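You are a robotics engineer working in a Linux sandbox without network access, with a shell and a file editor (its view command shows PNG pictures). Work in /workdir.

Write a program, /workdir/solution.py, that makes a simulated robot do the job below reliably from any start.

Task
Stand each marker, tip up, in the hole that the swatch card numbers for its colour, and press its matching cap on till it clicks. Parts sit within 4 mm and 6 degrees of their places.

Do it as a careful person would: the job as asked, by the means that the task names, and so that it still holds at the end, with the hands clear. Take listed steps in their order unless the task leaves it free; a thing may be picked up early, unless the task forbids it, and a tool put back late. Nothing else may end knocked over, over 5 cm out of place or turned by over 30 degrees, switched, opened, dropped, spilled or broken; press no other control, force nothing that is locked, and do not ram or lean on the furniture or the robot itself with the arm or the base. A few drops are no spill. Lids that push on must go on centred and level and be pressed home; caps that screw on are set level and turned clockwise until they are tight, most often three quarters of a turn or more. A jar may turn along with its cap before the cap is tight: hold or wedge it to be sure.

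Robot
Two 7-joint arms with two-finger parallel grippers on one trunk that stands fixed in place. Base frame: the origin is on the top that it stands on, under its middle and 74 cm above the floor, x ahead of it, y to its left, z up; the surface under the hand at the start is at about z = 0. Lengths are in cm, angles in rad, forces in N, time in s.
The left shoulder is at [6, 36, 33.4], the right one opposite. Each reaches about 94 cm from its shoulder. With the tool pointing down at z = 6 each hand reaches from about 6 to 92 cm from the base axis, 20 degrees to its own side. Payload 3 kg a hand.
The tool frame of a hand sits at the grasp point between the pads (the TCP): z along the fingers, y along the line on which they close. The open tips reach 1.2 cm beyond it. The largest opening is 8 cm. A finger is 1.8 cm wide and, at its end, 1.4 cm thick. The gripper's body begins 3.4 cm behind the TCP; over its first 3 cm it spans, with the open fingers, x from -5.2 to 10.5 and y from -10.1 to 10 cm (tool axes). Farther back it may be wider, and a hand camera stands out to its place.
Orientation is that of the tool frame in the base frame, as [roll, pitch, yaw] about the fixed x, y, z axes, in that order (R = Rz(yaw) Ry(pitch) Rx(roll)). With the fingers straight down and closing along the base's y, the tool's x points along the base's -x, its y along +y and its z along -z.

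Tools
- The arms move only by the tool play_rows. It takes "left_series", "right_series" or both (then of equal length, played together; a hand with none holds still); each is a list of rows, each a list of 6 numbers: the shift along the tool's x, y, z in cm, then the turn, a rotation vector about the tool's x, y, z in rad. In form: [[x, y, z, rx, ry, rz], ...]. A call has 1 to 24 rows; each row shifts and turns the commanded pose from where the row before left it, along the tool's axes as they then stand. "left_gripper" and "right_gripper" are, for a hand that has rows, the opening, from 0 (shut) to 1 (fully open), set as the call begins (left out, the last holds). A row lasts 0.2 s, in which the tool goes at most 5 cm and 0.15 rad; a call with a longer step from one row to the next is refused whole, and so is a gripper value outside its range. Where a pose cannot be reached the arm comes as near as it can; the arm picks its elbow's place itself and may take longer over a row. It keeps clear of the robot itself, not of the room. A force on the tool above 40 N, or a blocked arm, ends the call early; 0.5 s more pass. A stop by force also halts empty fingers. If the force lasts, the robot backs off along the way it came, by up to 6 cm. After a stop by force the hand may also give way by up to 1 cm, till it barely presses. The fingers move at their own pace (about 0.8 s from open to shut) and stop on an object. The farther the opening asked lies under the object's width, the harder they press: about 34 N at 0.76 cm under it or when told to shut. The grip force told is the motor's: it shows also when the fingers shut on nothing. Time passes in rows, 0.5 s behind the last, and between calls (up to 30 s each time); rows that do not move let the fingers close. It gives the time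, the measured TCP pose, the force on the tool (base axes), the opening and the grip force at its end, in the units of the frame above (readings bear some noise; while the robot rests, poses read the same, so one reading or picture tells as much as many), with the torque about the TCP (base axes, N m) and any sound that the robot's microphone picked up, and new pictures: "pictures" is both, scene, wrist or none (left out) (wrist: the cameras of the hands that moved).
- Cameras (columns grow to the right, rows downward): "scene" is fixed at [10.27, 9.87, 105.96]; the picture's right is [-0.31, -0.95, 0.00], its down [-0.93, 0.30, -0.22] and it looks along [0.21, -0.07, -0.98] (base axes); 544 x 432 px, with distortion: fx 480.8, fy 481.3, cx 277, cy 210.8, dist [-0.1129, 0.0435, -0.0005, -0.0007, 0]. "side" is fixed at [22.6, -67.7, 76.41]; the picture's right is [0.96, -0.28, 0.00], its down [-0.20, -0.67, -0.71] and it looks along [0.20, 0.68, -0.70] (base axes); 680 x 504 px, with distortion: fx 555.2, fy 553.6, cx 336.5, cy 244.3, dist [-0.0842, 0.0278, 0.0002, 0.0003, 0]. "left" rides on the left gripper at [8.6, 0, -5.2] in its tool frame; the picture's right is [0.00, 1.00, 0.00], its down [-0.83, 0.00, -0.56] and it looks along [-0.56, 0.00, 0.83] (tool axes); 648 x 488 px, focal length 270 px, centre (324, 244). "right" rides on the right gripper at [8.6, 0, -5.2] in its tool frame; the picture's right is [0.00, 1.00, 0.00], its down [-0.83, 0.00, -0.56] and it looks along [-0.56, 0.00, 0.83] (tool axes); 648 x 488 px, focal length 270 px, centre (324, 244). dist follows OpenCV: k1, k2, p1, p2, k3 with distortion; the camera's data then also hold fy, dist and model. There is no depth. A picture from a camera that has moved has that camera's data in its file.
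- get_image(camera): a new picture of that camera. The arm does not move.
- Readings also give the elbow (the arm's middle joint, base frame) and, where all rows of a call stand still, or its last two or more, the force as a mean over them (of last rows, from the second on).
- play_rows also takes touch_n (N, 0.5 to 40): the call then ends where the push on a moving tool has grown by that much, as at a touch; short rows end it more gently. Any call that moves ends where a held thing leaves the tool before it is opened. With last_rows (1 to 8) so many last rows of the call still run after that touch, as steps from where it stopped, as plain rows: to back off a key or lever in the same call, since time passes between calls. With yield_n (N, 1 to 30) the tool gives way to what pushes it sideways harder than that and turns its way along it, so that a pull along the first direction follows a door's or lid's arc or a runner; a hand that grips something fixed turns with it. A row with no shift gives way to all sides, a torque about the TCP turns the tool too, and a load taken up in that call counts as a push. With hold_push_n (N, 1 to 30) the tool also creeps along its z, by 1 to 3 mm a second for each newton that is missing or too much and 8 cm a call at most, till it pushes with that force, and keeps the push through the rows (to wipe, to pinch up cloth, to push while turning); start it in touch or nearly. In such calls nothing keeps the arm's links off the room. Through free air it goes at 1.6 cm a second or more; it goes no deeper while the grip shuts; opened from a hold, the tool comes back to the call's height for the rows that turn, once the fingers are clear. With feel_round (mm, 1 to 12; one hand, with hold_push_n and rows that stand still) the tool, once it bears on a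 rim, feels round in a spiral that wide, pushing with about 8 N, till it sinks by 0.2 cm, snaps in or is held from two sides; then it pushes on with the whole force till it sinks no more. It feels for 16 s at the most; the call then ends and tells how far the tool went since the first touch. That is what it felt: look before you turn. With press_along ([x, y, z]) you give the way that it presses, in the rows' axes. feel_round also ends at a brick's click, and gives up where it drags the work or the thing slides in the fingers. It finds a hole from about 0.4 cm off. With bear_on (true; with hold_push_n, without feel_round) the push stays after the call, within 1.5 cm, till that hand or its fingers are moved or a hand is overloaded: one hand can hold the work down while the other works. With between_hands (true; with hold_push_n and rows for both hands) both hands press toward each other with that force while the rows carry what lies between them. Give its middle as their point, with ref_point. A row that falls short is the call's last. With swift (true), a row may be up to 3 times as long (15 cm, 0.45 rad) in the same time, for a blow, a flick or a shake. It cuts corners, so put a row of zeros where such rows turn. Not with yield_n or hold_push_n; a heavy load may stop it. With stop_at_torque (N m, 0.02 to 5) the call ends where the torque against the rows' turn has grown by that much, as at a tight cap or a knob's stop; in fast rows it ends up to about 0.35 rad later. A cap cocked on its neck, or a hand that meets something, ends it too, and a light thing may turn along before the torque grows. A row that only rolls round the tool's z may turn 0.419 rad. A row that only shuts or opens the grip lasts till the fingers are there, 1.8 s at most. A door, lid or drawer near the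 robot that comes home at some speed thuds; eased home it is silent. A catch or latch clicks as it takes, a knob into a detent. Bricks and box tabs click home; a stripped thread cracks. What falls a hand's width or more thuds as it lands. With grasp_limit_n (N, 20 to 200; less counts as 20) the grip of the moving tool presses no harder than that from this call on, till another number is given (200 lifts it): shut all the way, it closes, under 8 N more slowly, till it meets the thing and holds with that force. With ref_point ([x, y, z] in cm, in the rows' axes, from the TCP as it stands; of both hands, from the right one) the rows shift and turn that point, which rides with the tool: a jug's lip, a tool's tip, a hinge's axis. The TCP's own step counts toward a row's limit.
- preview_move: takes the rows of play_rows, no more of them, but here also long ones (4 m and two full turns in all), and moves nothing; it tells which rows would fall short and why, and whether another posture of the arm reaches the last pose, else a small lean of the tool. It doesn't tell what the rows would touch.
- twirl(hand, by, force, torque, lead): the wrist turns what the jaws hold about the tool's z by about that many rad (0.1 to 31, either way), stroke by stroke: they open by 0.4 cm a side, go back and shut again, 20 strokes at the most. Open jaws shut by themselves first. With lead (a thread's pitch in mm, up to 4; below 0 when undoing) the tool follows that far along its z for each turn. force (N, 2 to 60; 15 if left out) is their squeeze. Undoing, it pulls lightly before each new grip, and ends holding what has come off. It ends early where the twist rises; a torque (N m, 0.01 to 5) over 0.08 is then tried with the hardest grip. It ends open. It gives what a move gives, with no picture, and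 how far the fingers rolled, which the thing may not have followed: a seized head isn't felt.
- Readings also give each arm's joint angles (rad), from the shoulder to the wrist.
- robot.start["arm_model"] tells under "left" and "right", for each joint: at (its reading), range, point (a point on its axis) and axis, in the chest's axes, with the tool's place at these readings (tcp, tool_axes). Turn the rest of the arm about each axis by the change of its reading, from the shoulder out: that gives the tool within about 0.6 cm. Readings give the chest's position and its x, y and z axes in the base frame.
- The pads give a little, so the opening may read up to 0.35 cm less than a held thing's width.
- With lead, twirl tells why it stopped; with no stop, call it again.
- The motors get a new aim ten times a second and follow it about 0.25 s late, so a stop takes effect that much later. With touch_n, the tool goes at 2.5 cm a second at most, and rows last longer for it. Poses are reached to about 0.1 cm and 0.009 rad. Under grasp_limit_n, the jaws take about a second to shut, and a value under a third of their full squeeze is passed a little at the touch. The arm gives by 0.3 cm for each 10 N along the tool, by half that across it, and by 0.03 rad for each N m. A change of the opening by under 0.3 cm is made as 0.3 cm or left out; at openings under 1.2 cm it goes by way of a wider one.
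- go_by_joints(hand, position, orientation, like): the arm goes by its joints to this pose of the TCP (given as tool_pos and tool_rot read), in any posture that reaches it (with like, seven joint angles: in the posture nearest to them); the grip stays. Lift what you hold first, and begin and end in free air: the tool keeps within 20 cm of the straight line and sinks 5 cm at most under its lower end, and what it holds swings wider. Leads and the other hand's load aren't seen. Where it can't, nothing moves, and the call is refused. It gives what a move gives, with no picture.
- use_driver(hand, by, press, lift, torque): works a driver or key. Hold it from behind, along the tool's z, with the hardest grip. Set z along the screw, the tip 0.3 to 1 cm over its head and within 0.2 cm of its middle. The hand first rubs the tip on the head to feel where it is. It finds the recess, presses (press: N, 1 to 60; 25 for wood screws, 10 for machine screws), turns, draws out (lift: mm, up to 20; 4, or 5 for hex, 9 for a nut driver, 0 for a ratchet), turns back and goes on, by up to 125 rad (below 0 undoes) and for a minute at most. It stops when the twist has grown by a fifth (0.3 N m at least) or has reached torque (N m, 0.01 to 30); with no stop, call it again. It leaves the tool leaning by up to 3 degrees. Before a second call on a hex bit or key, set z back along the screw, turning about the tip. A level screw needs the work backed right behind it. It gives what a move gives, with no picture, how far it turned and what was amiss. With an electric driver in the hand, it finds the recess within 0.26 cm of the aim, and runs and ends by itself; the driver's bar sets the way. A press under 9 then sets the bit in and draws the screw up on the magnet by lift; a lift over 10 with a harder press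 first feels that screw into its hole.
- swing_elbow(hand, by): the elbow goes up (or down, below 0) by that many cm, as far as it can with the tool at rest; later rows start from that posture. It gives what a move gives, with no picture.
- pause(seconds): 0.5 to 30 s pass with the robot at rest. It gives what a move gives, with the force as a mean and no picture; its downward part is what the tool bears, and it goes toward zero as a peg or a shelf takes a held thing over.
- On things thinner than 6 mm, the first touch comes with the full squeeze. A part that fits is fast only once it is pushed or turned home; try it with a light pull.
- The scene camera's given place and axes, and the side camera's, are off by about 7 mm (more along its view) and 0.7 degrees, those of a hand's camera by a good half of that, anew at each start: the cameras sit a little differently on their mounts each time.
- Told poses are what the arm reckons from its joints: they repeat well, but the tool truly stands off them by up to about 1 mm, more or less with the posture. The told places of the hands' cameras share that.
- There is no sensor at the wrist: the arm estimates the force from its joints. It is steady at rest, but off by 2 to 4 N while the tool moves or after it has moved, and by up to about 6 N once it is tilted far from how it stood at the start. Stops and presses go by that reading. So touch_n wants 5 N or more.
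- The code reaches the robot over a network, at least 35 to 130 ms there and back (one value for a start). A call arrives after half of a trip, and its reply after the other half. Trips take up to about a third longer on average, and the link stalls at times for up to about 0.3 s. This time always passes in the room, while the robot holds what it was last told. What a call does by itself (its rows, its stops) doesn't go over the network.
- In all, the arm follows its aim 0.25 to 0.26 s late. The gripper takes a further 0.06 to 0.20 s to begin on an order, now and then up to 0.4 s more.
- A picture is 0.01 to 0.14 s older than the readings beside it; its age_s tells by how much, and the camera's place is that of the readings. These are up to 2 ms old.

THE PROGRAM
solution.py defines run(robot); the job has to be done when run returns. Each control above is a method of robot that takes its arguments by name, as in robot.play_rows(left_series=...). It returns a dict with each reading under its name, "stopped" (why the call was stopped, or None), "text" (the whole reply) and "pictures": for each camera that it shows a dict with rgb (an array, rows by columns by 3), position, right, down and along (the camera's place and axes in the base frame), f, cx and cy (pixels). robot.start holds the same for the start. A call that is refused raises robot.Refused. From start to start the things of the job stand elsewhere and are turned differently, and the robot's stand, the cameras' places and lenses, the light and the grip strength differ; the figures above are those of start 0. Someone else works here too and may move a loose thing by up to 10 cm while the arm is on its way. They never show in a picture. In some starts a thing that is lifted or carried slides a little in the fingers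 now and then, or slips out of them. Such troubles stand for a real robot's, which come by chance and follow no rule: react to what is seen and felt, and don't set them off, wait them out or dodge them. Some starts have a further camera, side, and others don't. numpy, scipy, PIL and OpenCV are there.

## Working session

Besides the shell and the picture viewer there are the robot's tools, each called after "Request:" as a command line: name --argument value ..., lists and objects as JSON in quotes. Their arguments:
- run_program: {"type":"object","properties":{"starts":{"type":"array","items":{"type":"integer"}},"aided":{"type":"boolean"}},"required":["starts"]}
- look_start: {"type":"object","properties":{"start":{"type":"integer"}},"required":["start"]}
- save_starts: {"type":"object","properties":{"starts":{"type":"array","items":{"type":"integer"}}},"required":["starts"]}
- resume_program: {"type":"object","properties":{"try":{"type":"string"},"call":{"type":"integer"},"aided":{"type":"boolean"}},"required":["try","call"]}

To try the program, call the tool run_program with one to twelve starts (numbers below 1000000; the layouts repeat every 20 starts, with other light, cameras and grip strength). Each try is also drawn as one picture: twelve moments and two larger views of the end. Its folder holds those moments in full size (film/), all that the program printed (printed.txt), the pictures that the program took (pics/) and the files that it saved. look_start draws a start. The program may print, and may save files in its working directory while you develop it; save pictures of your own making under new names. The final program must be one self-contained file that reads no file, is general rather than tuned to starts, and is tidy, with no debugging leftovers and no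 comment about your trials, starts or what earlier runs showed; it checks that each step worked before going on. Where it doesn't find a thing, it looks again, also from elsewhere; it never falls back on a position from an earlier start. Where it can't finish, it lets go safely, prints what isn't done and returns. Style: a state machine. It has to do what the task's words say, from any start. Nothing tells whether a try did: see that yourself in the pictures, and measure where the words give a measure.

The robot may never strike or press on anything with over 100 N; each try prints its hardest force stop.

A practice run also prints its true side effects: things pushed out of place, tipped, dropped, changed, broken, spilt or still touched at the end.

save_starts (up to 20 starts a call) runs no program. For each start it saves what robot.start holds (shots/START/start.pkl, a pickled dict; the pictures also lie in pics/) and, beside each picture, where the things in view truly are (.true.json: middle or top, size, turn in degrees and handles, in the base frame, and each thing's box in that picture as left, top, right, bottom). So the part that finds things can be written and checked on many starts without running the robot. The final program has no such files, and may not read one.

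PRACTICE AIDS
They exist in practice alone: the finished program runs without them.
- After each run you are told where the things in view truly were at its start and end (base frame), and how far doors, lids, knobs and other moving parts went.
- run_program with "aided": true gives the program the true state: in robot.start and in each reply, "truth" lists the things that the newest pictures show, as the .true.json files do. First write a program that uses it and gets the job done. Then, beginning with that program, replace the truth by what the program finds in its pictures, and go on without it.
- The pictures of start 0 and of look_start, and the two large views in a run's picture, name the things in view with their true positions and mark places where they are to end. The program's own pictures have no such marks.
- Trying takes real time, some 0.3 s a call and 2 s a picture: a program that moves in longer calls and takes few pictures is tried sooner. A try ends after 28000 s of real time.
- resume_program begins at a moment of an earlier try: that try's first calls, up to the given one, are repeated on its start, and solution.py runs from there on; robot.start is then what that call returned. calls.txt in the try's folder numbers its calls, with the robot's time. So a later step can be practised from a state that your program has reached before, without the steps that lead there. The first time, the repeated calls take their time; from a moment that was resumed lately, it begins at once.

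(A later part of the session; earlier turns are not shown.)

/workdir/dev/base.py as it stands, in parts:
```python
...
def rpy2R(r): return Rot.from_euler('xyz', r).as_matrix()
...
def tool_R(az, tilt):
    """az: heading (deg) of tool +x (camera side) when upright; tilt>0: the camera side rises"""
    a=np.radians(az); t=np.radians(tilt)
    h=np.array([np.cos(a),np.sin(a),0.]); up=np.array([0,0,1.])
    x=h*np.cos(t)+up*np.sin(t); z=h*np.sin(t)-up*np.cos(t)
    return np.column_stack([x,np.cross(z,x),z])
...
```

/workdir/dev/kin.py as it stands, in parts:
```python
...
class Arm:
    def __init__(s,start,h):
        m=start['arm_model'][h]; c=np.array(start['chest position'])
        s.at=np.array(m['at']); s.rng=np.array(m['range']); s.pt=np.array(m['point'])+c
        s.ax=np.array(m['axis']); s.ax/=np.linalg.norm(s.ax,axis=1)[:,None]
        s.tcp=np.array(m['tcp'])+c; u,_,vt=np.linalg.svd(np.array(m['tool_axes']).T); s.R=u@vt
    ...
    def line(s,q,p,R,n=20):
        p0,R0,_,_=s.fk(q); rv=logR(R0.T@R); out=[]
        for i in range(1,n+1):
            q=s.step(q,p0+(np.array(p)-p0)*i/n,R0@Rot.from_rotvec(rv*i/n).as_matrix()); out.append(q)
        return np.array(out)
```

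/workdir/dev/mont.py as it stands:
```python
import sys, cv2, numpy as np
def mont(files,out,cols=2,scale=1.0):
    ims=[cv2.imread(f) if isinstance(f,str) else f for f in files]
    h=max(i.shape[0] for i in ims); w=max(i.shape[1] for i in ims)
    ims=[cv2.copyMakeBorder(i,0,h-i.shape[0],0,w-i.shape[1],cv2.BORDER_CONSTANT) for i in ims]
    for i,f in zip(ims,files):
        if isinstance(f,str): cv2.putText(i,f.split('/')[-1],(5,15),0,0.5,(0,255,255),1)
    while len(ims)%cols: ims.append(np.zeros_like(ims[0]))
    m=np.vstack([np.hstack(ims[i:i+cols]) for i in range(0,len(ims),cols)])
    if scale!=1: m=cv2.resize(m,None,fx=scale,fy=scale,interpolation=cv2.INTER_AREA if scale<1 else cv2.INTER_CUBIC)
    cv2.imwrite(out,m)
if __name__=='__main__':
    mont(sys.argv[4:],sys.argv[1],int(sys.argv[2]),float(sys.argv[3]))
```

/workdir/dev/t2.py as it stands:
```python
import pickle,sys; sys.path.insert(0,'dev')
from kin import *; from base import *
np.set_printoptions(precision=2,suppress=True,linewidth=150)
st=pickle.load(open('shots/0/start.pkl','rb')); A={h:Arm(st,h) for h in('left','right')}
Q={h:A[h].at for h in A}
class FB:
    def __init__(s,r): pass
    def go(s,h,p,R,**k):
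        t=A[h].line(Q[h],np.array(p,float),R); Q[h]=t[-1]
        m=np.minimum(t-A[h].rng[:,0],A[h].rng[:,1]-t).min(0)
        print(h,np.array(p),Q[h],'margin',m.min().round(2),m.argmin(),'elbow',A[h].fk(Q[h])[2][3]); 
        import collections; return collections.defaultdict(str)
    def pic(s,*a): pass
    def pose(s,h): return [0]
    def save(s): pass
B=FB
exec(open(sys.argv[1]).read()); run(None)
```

View /workdir/dev/m1.png

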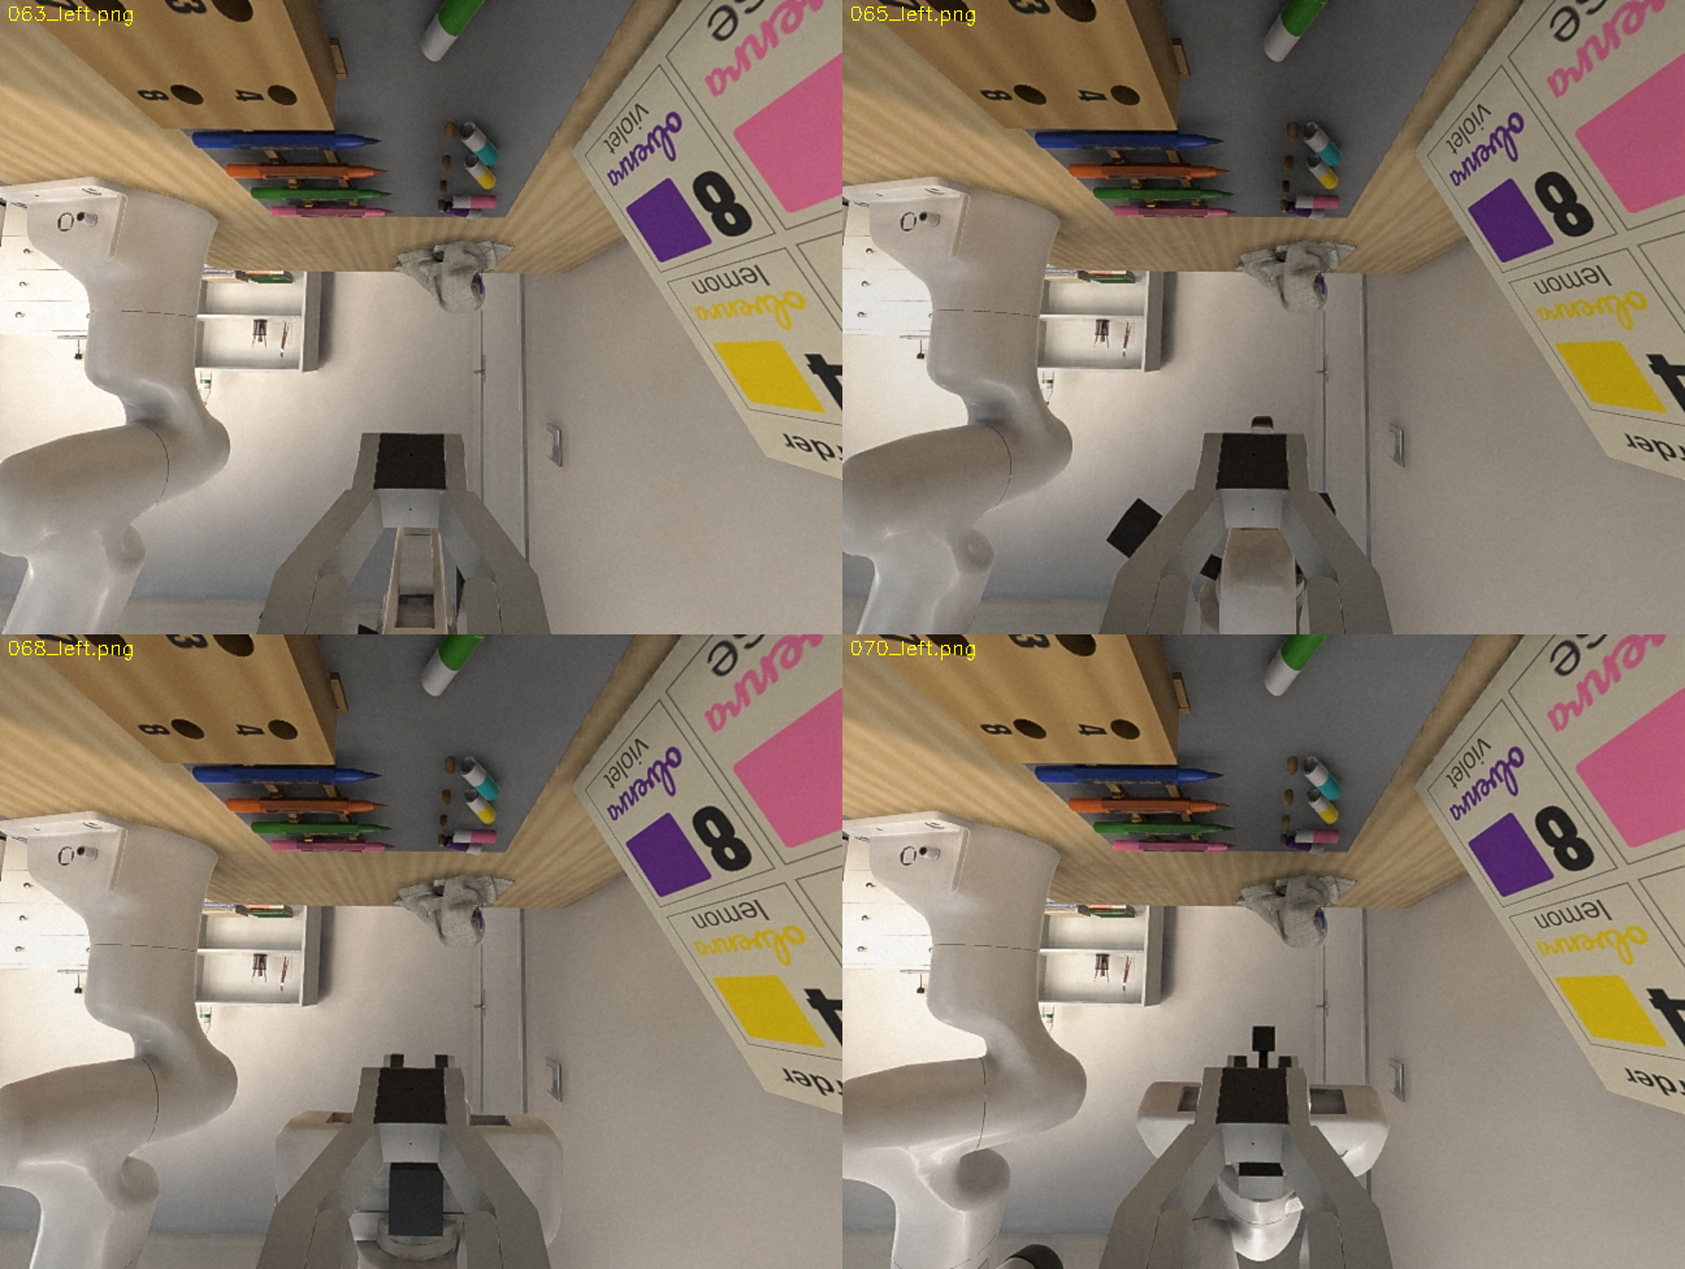

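View /workdir/dev/m2.png

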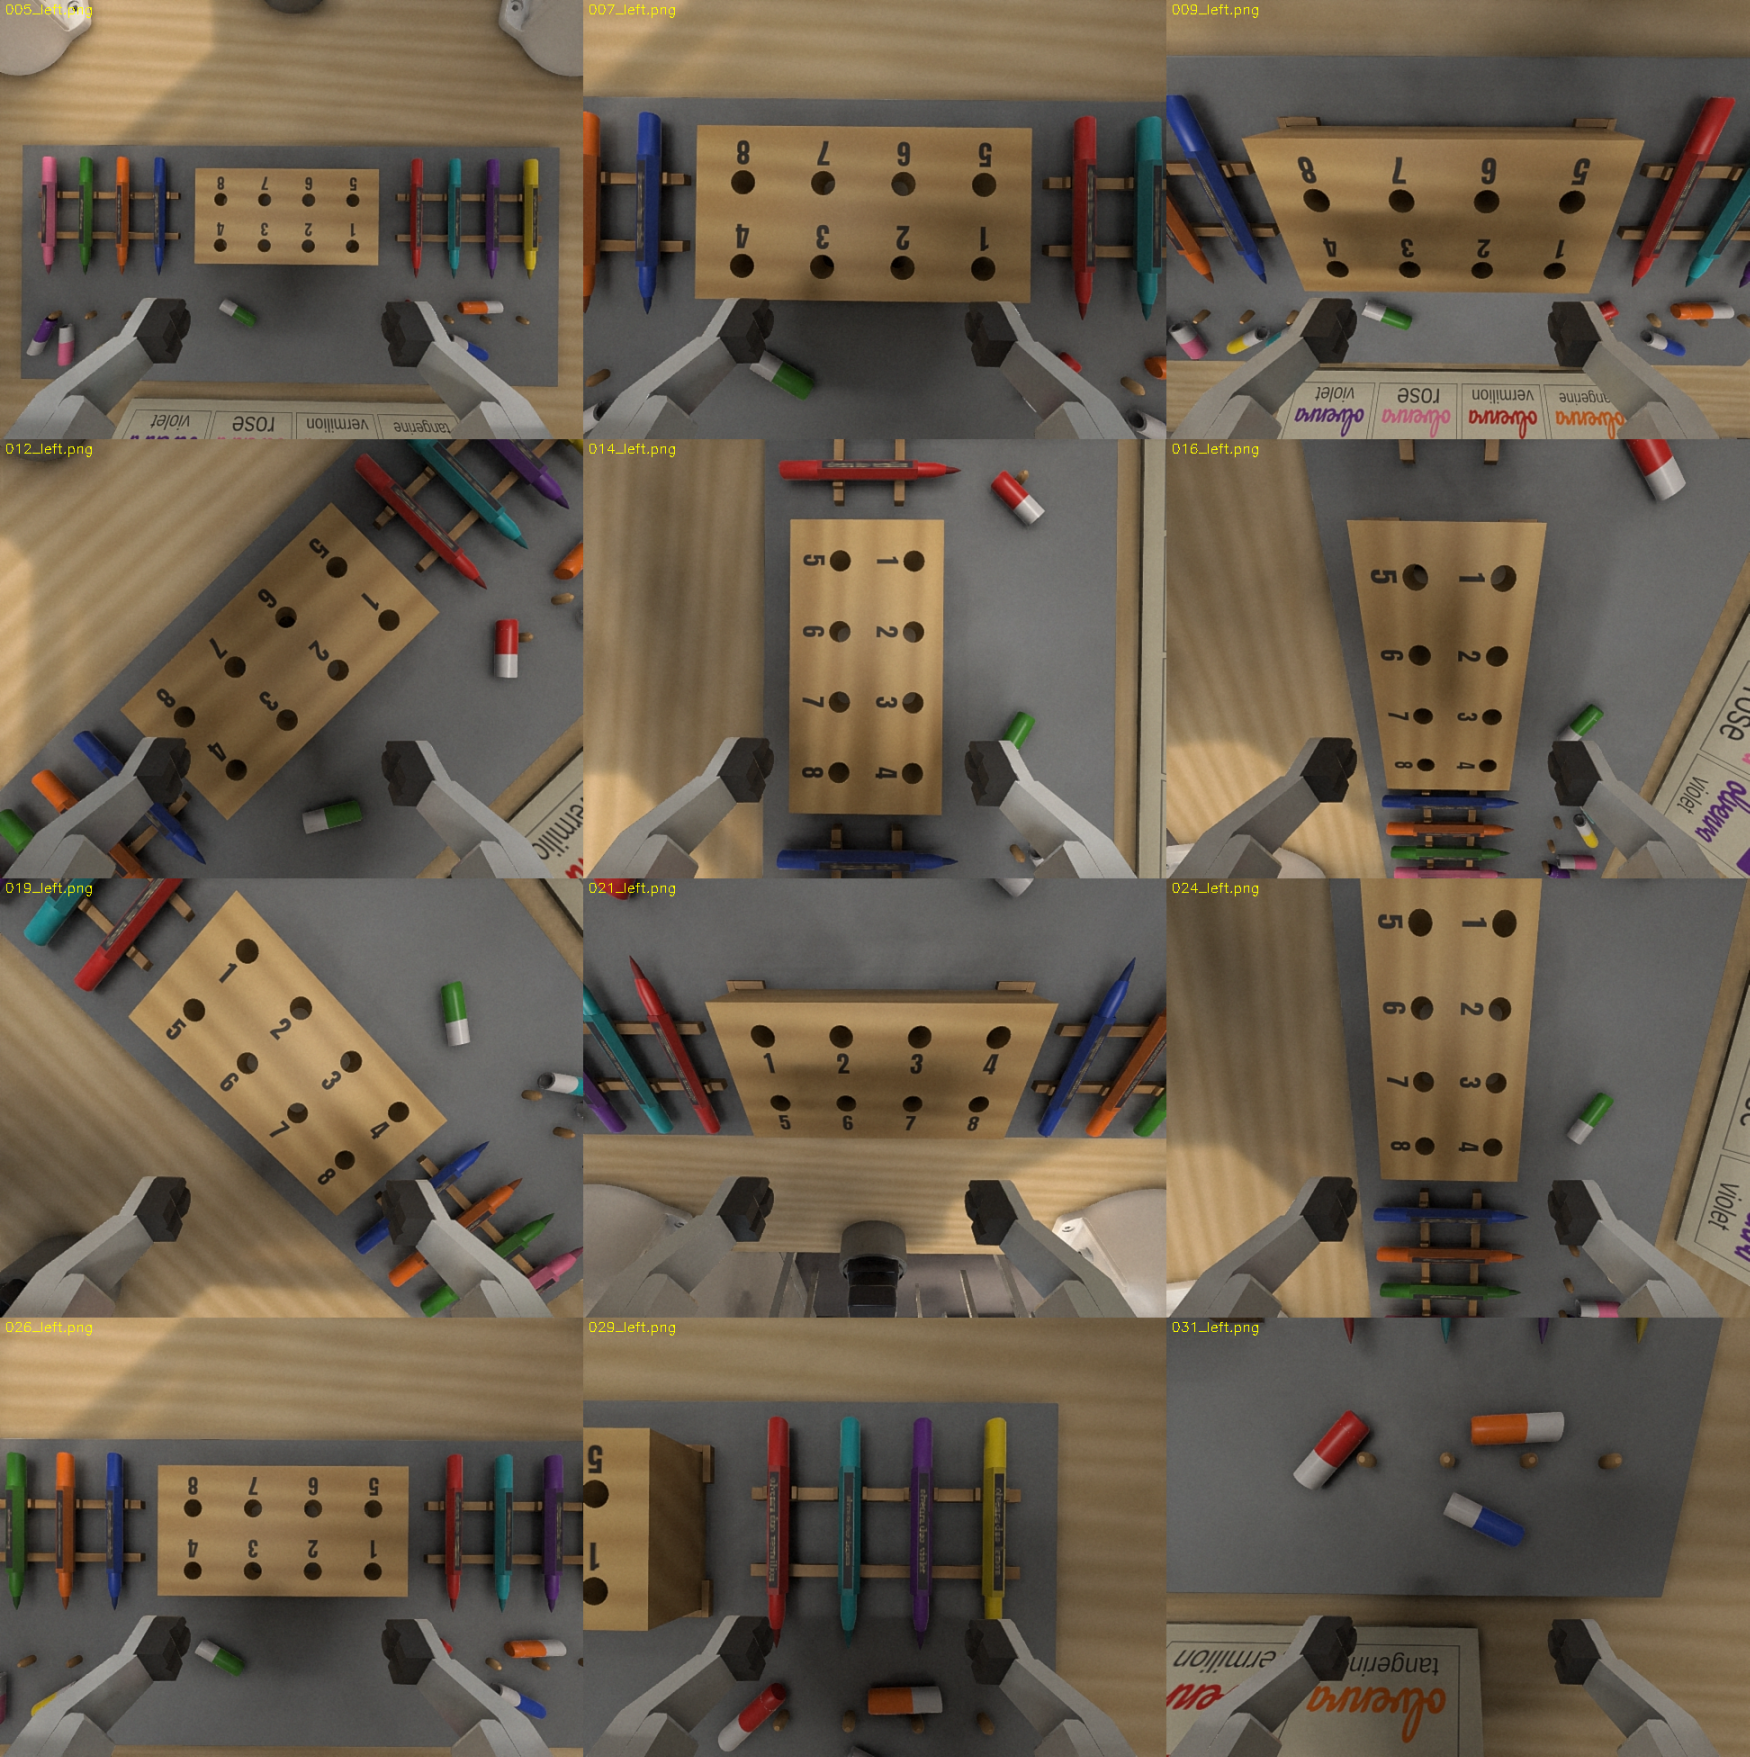

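```bash
cd /workdir; P=runs/003_start0/pics; python3 dev/mont.py dev/m1.png 2 1.3 $P/036_side.png $P/042_side.png $P/047_side.png $P/071_right.png
```

```text
(no output)
```

View /workdir/dev/m1.png

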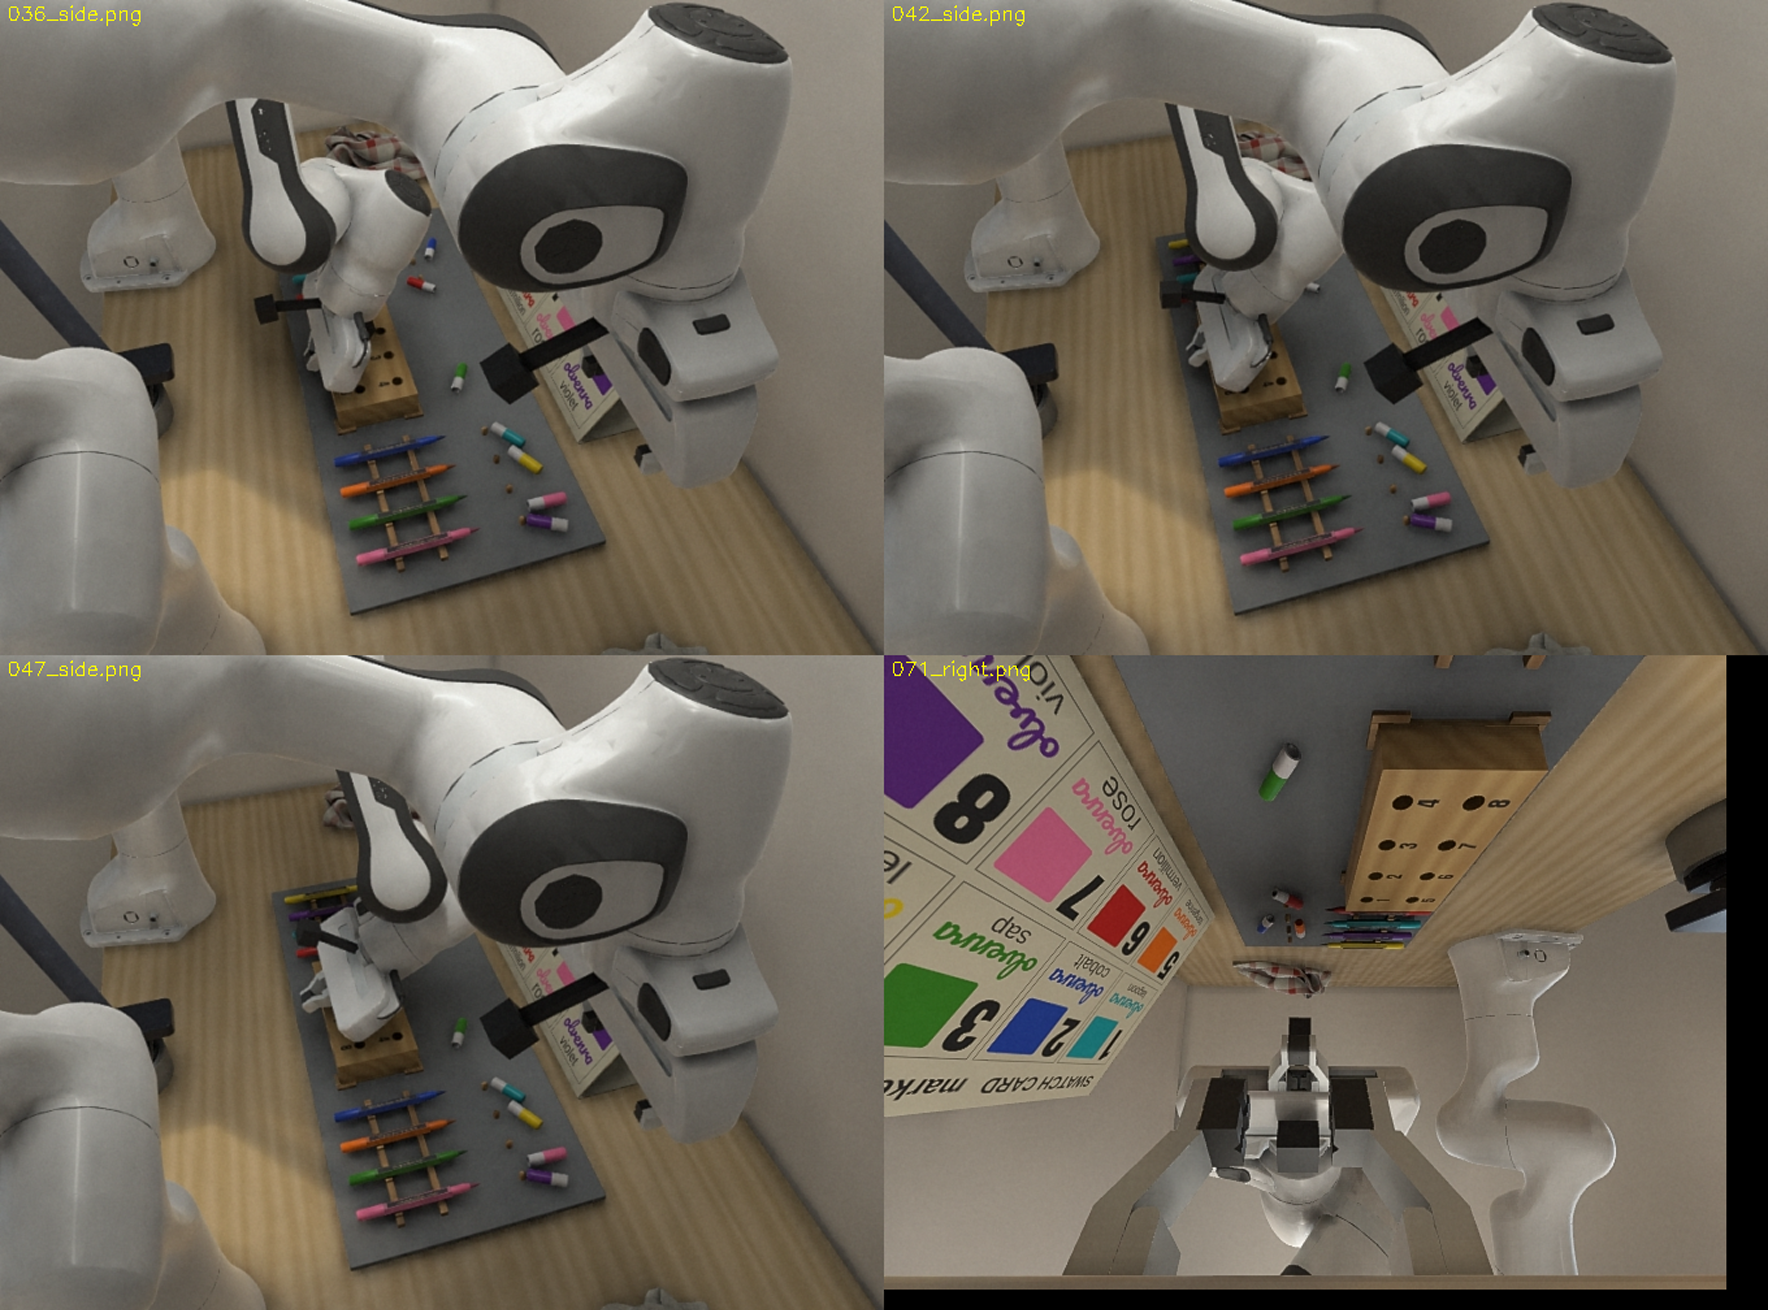

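```bash
cd /workdir; cat > dev/e3.py <<'EOF'
def run(robot):
    b=B(robot)
    b.go('right',[42,-18,25],tool_R(180,0),grip=0.3)
    b.go('left',[42,15,35],tool_R(90,0))
    b.go('left',[42,3,35],tool_R(90,-56)); b.pic('left')
    b.go('left',[42,-3,35],tool_R(90,-56)); b.pic('left')
    b.go('right',[42,-18,25],tool_R(270,0)); b.pic('left')
    b.go('right',[42,-18,25],tool_R(180,0))
    b.go('right',[42,-18,25],tool_R(90,0)); b.pic('left')
    b.go('right',[42,-18,30],tool_R(90,30)); b.pic('left')
    b.go('right',[42,-40,35],tool_R(180,0))
    b.go('left',[42,15,35],tool_R(90,0))
    b.go('left',[35,0,35],tool_R(0,-45)); b.pic('left')
    b.go('left',[30,15,35],tool_R(40,-45)); b.pic('left')
    b.go('left',[30,25,30],tool_R(90,0))
    b.go('left',[45,30,25],tool_R(110,-30)); b.pic('left')
    b.save()
EOF
cat dev/base.py dev/e3.py > solution.py; python3 dev/t2.py dev/e3.py
```

```text
right [ 42 -18  25] [ 0.29 -0.33  0.18  2.65  0.08  0.82  0.4 ] margin 0.39 3 elbow [  3.22 -35.27  65.95]
left [42 15 35] [ 0.39 -0.42  0.12  2.45  0.06  1.1  -1.09] margin 0.59 3 elbow [ 0.74 37.09 65.62]
left [42  3 35] [ 0.8  -0.35 -0.21  2.56  1.27  0.74 -1.93] margin 0.47 3 elbow [ 5.08 39.41 65.88]
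left [42 -3 35] [ 0.86 -0.23 -0.15  2.46  1.37  0.67 -1.92] margin 0.48 3 elbow [ 7.43 36.22 66.04]
right [ 42 -18  25] [ 0.51 -0.32 -0.05  2.65 -0.02  0.82 -1.09] margin 0.39 3 elbow [  4.29 -37.44  66.  ]
right [ 42 -18  25] [ 0.29 -0.33  0.18  2.65  0.08  0.82  0.4 ] margin 0.39 3 elbow [  3.22 -35.27  65.95]
right [ 42 -18  25] [ 0.05 -0.35  0.42  2.64  0.19  0.83  1.89] margin 0.19 6 elbow [  2.06 -32.83  65.68]
right [ 42 -18  30] [ 0.21 -0.47  0.1   2.69  0.72  0.89  1.41] margin 0.21 6 elbow [ -0.93 -36.66  65.32]
right [ 42 -40  35] [ 0.13 -0.61 -0.22  2.6  -0.14  1.15  0.01] margin 0.36 3 elbow [ -5.2  -39.33  63.91]
left [42 15 35] [ 0.45 -0.41  0.07  2.45  0.03  1.1  -1.07] margin 0.53 3 elbow [ 1.1  37.74 65.65]
left [35  0 35] [ 0.74  0.1  -0.07  1.93  0.47  1.76 -2.53] margin 0.6 3 elbow [14.7  28.81 64.06]
left [30 15 35] [ 0.53 -0.53 -0.19  2.6   0.58  1.5  -2.23] margin 0.44 3 elbow [-0.83 41.85 64.8 ]
left [30 25 30] [ 0.16 -0.98  0.27  2.93  0.24  1.19 -1.35] margin 0.11 3 elbow [-15.8   37.39  57.68]
left [45 30 25] [ 0.18 -0.41 -0.16  2.78  0.7   0.68 -1.73] margin 0.11 3 elbow [ 1.3  38.18 65.65]
```

Request:
run_program --starts '[0]' --aided true

```text
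start 0: the program ran to its end; ended at 34 s after 22 calls; force stops 0; side effects: none; picture: runs/004_start0/film.png
truly, at the start (base frame, cm): broad marker middle [31.6, 19.5, 2.5], turned 90.0 degrees; broad marker middle [31.6, -16.0, 2.5], turned 90.0 degrees; broad marker middle [31.6, -25.0, 2.5], turned 90.0 degrees; broad marker middle [31.6, 28.5, 2.5], turned 90.0 degrees; broad marker middle [31.6, -20.5, 2.5], turned 90.0 degrees; broad marker middle [31.6, 15.0, 2.5], turned 90.0 degrees; broad marker middle [31.6, -29.5, 2.5], turned 90.0 degrees; broad marker middle [31.6, 24.0, 2.5], turned 90.0 degrees; marker cap middle [46.7, -17.5, 1.8], turned -137.0 degrees; marker cap middle [47.3, 21.6, 1.8], turned -18.0 degrees; marker cap middle [43.4, -6.5, 1.8], turned -23.0 degrees; marker cap middle [47.4, -21.7, 1.8], turned -142.0 degrees; marker cap middle [42.4, 23.1, 1.8], turned -170.0 degrees; marker cap middle [43.6, 13.2, 1.8], turned 52.0 degrees; marker cap middle [47.6, -27.9, 1.8], turned -85.0 degrees; marker cap middle [46.5, -30.9, 1.8], turned 71.0 degrees
truly, at the end (base frame, cm): broad marker middle [31.6, 19.5, 2.5], turned 90.0 degrees; broad marker middle [31.6, -16.0, 2.5], turned 90.0 degrees; broad marker middle [31.6, -25.0, 2.5], turned 90.0 degrees; broad marker middle [31.6, 28.5, 2.5], turned 90.0 degrees; broad marker middle [31.6, -20.5, 2.5], turned 90.0 degrees; broad marker middle [31.6, 15.0, 2.5], turned 90.0 degrees; broad marker middle [31.6, -29.5, 2.5], turned 90.0 degrees; broad marker middle [31.6, 24.0, 2.5], turned 90.0 degrees; marker cap middle [46.7, -17.5, 1.8], turned -137.0 degrees; marker cap middle [47.3, 21.6, 1.8], turned -18.0 degrees; marker cap middle [43.4, -6.5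, 1.8], turned -23.0 degrees; marker cap middle [47.4, -21.7, 1.8], turned -142.0 degrees; marker cap middle [42.4, 23.1, 1.8], turned -170.0 degrees; marker cap middle [43.6, 13.2, 1.8], turned 52.0 degrees; marker cap middle [47.6, -27.9, 1.8], turned -85.0 degrees; marker cap middle [46.5, -30.9, 1.8], turned 71.0 degrees
right err [-0.06 -0.05  0.05] [ 0.002 -0.003 -0.004] q [0.283, -0.333, 0.185, 2.651, 0.082, 0.815, 0.403] F [1.3, -1.0, -1.1] w 2.38
left err [0.   0.01 0.03] [ 0.001 -0.002 -0.004] q [0.394, -0.417, 0.122, 2.45, 0.052, 1.105, -1.089] F [-0.7, 0.4, -0.9] w 7.99
left err [ 0.07 -0.08 -0.01] [-0.004  0.007  0.004] q [0.799, -0.342, -0.215, 2.56, 1.278, 0.74, -1.922] F [-1.4, -0.7, -0.6] w 7.99
left err [-0.08 -0.03  0.01] [ 0.009 -0.004  0.003] q [0.859, -0.23, -0.141, 2.457, 1.36, 0.658, -1.906] F [-2.5, 0.7, -0.6] w 7.99
right err [ 0.02  0.   -0.03] [-0.002  0.001  0.005] q [0.501, -0.321, -0.038, 2.646, -0.017, 0.817, -1.098] F [1.5, -0.5, -1.8] w 2.38
right err [ 0.01 -0.03 -0.03] [ 0.002 -0.    -0.004] q [0.272, -0.328, 0.195, 2.648, 0.089, 0.817, 0.398] F [2.7, -1.6, -1.7] w 2.38
right err [-0.01 -0.01  0.04] [ 0.002 -0.001 -0.002] q [0.033, -0.354, 0.438, 2.644, 0.202, 0.831, 1.881] F [1.8, -1.2, -1.4] w 2.38
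right err [-0.02  0.06  0.02] [-0.007 -0.005  0.006] q [0.187, -0.471, 0.119, 2.686, 0.724, 0.897, 1.403] F [-2.1, -0.3, -3.2] w 2.38
right err [ 0.04 -0.01 -0.05] [0.004 0.009 0.002] q [0.131, -0.604, -0.218, 2.588, -0.131, 1.157, 0.003] F [-0.2, -1.2, -2.7] w 2.38
left err [ 0.03  0.08 -0.04] [-0.002 -0.002 -0.004] q [0.447, -0.415, 0.073, 2.454, 0.033, 1.1, -1.075] F [1.2, -2.5, 0.5] w 7.99
left err [ 0.01 -0.12  0.03] [-0.006 -0.    -0.001] q [0.721, 0.098, -0.045, 1.923, 0.473, 1.759, -2.538] F [0.1, -0.6, 0.3] w 7.99
left err [-0.05  0.   -0.01] [-0.    -0.001  0.007] q [0.51, -0.529, -0.169, 2.599, 0.593, 1.501, -2.234] F [-1.4, -0.9, 1.1] w 7.99
left err [0.14 0.04 0.06] [ 0.007  0.002 -0.004] q [0.157, -0.97, 0.271, 2.92, 0.232, 1.189, -1.349] F [-0.4, -2.1, 1.6] w 7.99
left err [-0.08  0.   -0.04] [-0.006  0.001  0.   ] q [0.202, -0.41, -0.182, 2.784, 0.698, 0.682, -1.726] F [-1.9, -0.2, 1.2] w 7.99
```

```bash
cd /workdir; P=runs/004_start0/pics; python3 dev/mont.py dev/m1.png 3 1.0 $(ls $P/*left.png | tail -8)
cat > dev/t3.py <<'EOF'
import pickle,sys,cv2; sys.path.insert(0,'dev')
from base import *
log=pickle.load(open('runs/004_start0/log.pkl','rb'))
def proj(d,P):
    v=np.atleast_2d(P)-d['position']; z=v@d['along']
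    return np.c_[d['cx']+d['f']*(v@d['right'])/z,d['cy']+d['f']*(v@d['down'])/z]
def rect(d,o,u,v,ur,vr,s=30):
    U,V=np.meshgrid(np.arange(ur[0],ur[1],1/s),np.arange(vr[0],vr[1],1/s))
    P=o+U.reshape(-1,1)*u+V.reshape(-1,1)*v
    m=proj(d,P).reshape(*U.shape,2).astype(np.float32)-0.5
    im=cv2.remap(d['rgb'][...,::-1].copy(),m[...,0],m[...,1],cv2.INTER_CUBIC)
    for a in range(int(np.ceil(ur[0])),int(ur[1])+1):
        x=int((a-ur[0])*s); cv2.line(im,(x,0),(x,8),(0,255,255)); cv2.putText(im,str(a),(x-5,20),0,0.35,(0,255,255))
        for b in range(int(np.ceil(vr[0])),int(vr[1])+1): cv2.circle(im,(x,int((b-vr[0])*s)),1,(0,0,255),-1)
    for b in range(int(np.ceil(vr[0])),int(vr[1])+1):
        y=int((b-vr[0])*s); cv2.putText(im,str(b),(2,y+4),0,0.35,(0,255,255))
    return im
if __name__=='__main__':
    ims=[]
    for i,ax in((0,0),(3,1)):
        d=log[i]; p=np.array(d['state']['right_tool_pos']); R=rpy2R(d['state']['right_tool_rot'])
        ims.append(rect(d,p,R[:,ax],R[:,2],(-13,13),(-24,3)))
    cv2.imwrite('dev/m2.png',np.hstack(ims))
EOF
python3 dev/t3.py
```

```text
(no output)
```

View /workdir/dev/m1.png

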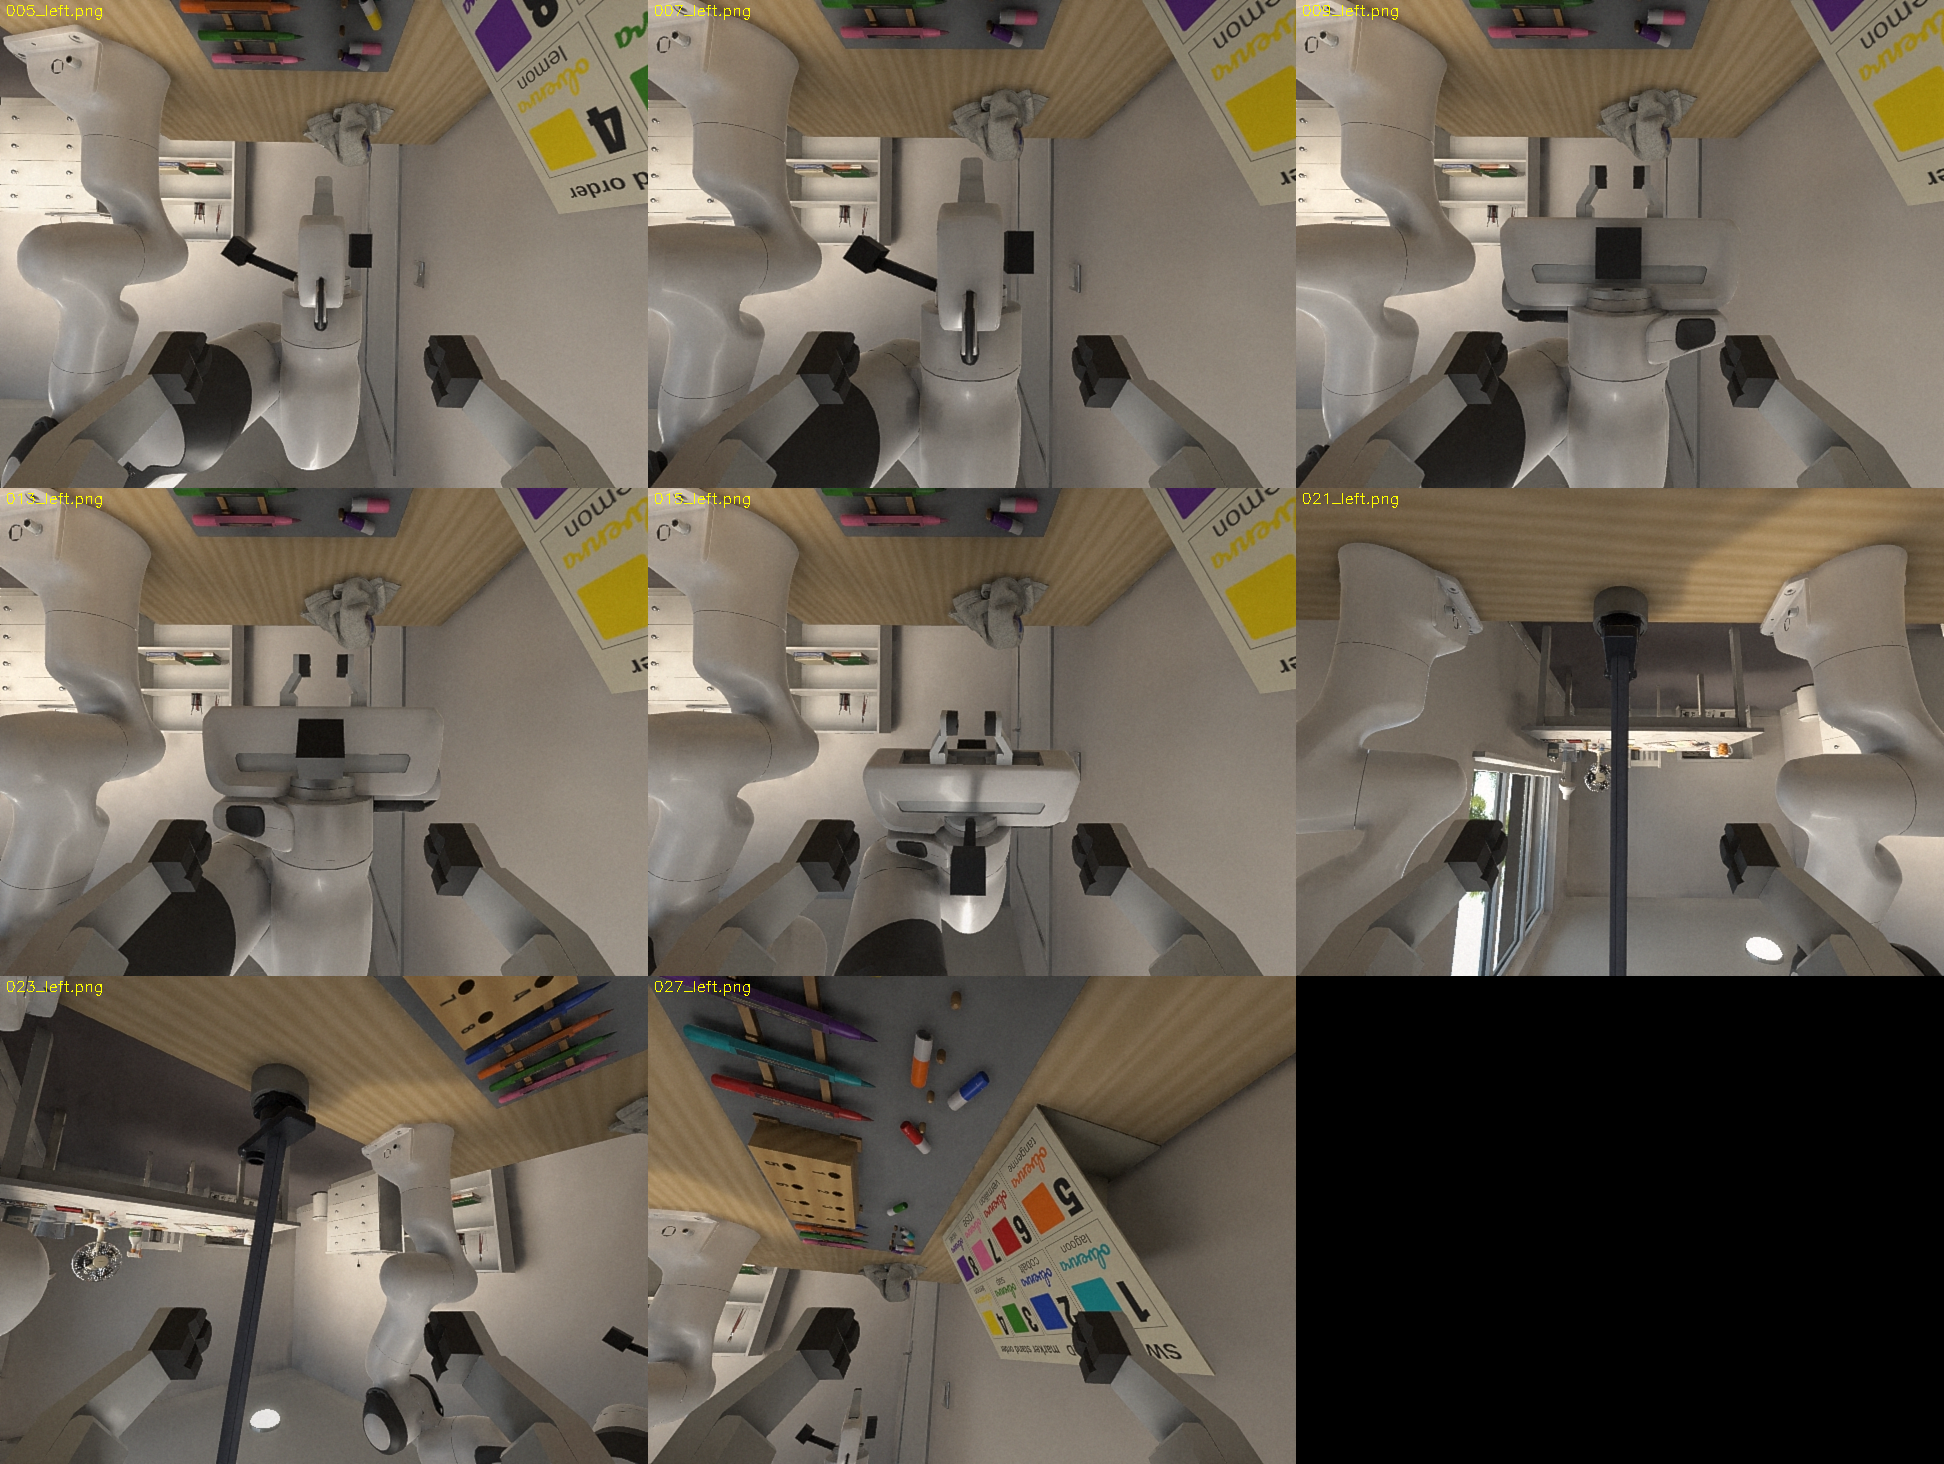

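View /workdir/dev/m2.png

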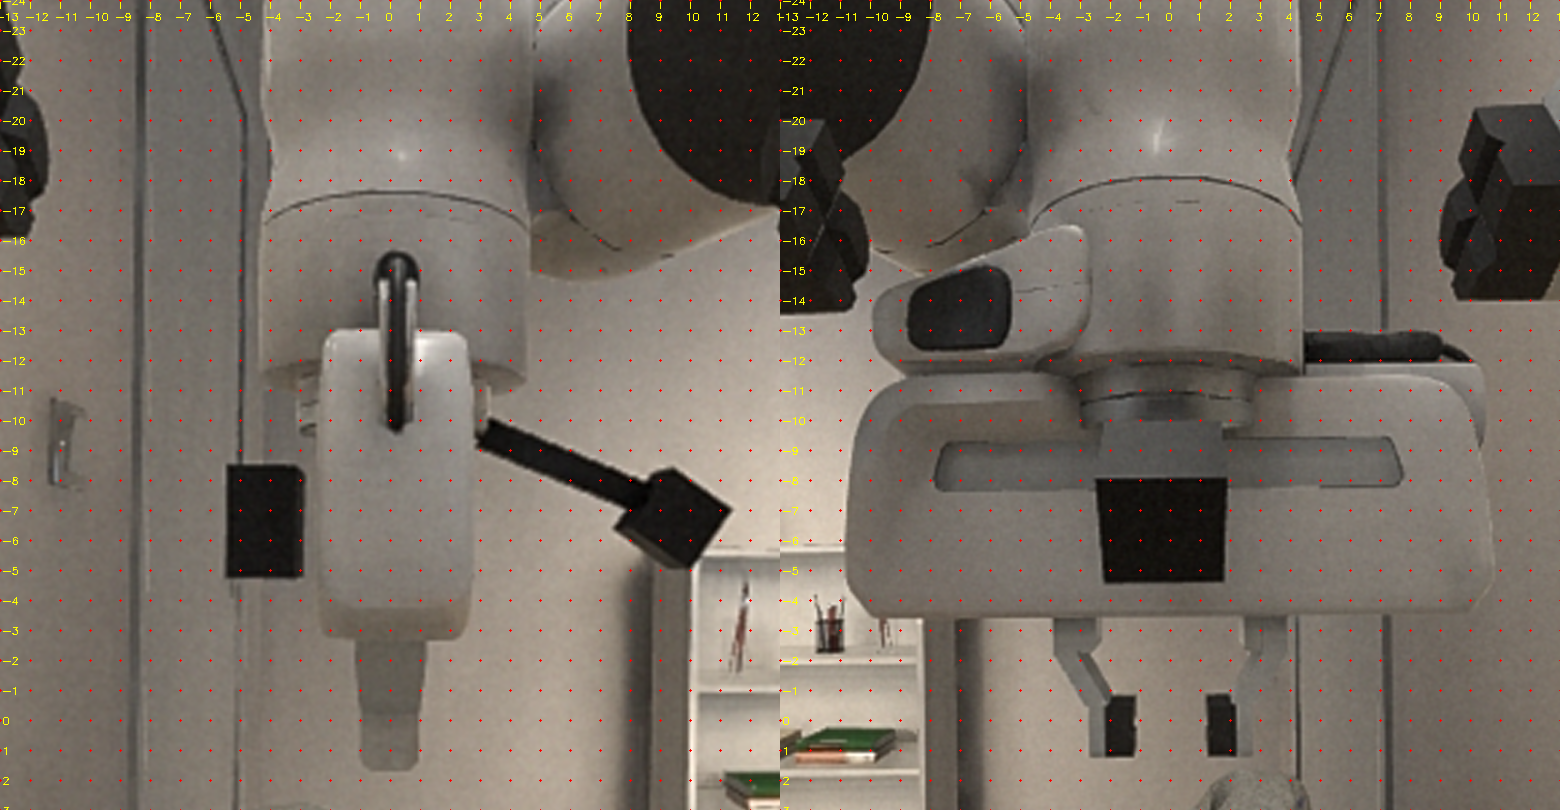

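```bash
cd /workdir; cat > dev/t4.py <<'EOF'
import pickle,sys,cv2; sys.path.insert(0,'dev')
from base import *
from scipy.optimize import least_squares
np.set_printoptions(precision=3,suppress=True,linewidth=150)
log=pickle.load(open('runs/003_start0/log.pkl','rb'))
def cam(d,e):
    R=np.column_stack([d['right'],d['down'],d['along']]); u,_,vt=np.linalg.svd(R); R=u@vt
    return d['position']+R@e[:3],R@Rot.from_rotvec(e[3:6]).as_matrix()
def proj(d,P,e=np.zeros(6),f=1):
    c,R=cam(d,e); v=(np.atleast_2d(P)-c)@R
    return np.c_[d['cx']+f*d['f']*v[:,0]/v[:,2],d['cy']+f*d['f']*v[:,1]/v[:,2]]
def rect(d,z,xr,yr,e=np.zeros(6),s=20):
    X,Y=np.meshgrid(np.arange(xr[0],xr[1],1/s),np.arange(yr[0],yr[1],1/s))
    m=proj(d,np.c_[X.ravel(),Y.ravel(),np.full(X.size,z)],e).reshape(*X.shape,2).astype(np.float32)-0.5
    return cv2.remap(d['rgb'][...,::-1].copy(),m[...,0],m[...,1],cv2.INTER_CUBIC)
H0=np.array([[x,y,5.3] for x in(34.7,29.5) for y in(7,2,-3,-8)])
if __name__=='__main__':
    obs=[];ims=[]
    for k,d in enumerate(log[:10]):
        im=rect(d,5.3,(25,38),(-12,12)); g=im[...,2].astype(float)
        bg=cv2.medianBlur(im[...,2],61).astype(float)
        m=(g<0.68*bg).astype(np.uint8); n,lab,st,ce=cv2.connectedComponentsWithStats(m)
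        for i in range(1,n):
            if 400<st[i,4]<800 and abs(st[i,2]-st[i,3])<4 and st[i,4]>0.7*st[i,2]*st[i,3]:
                P=np.array([25+ce[i,0]/20,-12+ce[i,1]/20,5.3]); j=np.linalg.norm(H0-P,axis=1).argmin()
                if np.linalg.norm(H0[j]-P)<1.3: obs.append((k,j,proj(d,P)[0],2*np.sqrt(st[i,4]/np.pi)/20)); cv2.circle(im,tuple(int(v) for v in ce[i]),3,(0,0,255))
        ims.append(im)
    cv2.imwrite('dev/m1.png',np.vstack([np.hstack(ims[:5]),np.hstack(ims[5:])]))
    print(len(obs),np.median([o[3] for o in obs]))
    def res(x): return np.concatenate([proj(log[k],x[7:].reshape(8,3)[j],x[:6],x[6])[0]-uv for k,j,uv,_ in obs])
    r=least_squares(res,np.r_[np.zeros(6),1,H0.ravel()],loss='soft_l1',f_scale=0.5)
    print(r.x[:7]); print(r.x[7:].reshape(8,3)); rr=res(r.x).reshape(-1,2); print(np.sqrt((rr**2).mean()))
    for k in range(10): print(k,rr[[o[0]==k for o in obs]].mean(0),rr[[o[0]==k for o in obs]].std(0))
    np.save('dev/e0.npy',r.x[:6])
EOF
python3 dev/t4.py
```

```text
80 1.4668929172241665
[ 0.265 -0.081  0.258  0.004 -0.006 -0.015  0.999]
[[34.75   6.621  5.41 ]
 [34.774  1.827  5.414]
 [34.796 -2.97   5.414]
 [34.818 -7.768  5.42 ]
 [29.755  6.6    5.402]
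 [29.779  1.803  5.41 ]
 [29.798 -2.996  5.411]
 [29.823 -7.794  5.409]]
0.23191802241319864
0 [-0.043 -0.024] [0.029 0.045]
1 [-0.293  0.021] [0.134 0.086]
2 [ 0.581 -0.087] [0.248 0.102]
3 [ 0.042 -0.149] [0.046 0.063]
4 [-0.119  0.357] [0.034 0.049]
5 [0.075 0.107] [0.058 0.057]
6 [ 0.196 -0.166] [0.039 0.058]
7 [-0.398 -0.035] [0.082 0.053]
8 [0.033 0.19 ] [0.11  0.134]
9 [ 0.019 -0.182] [0.024 0.023]
```

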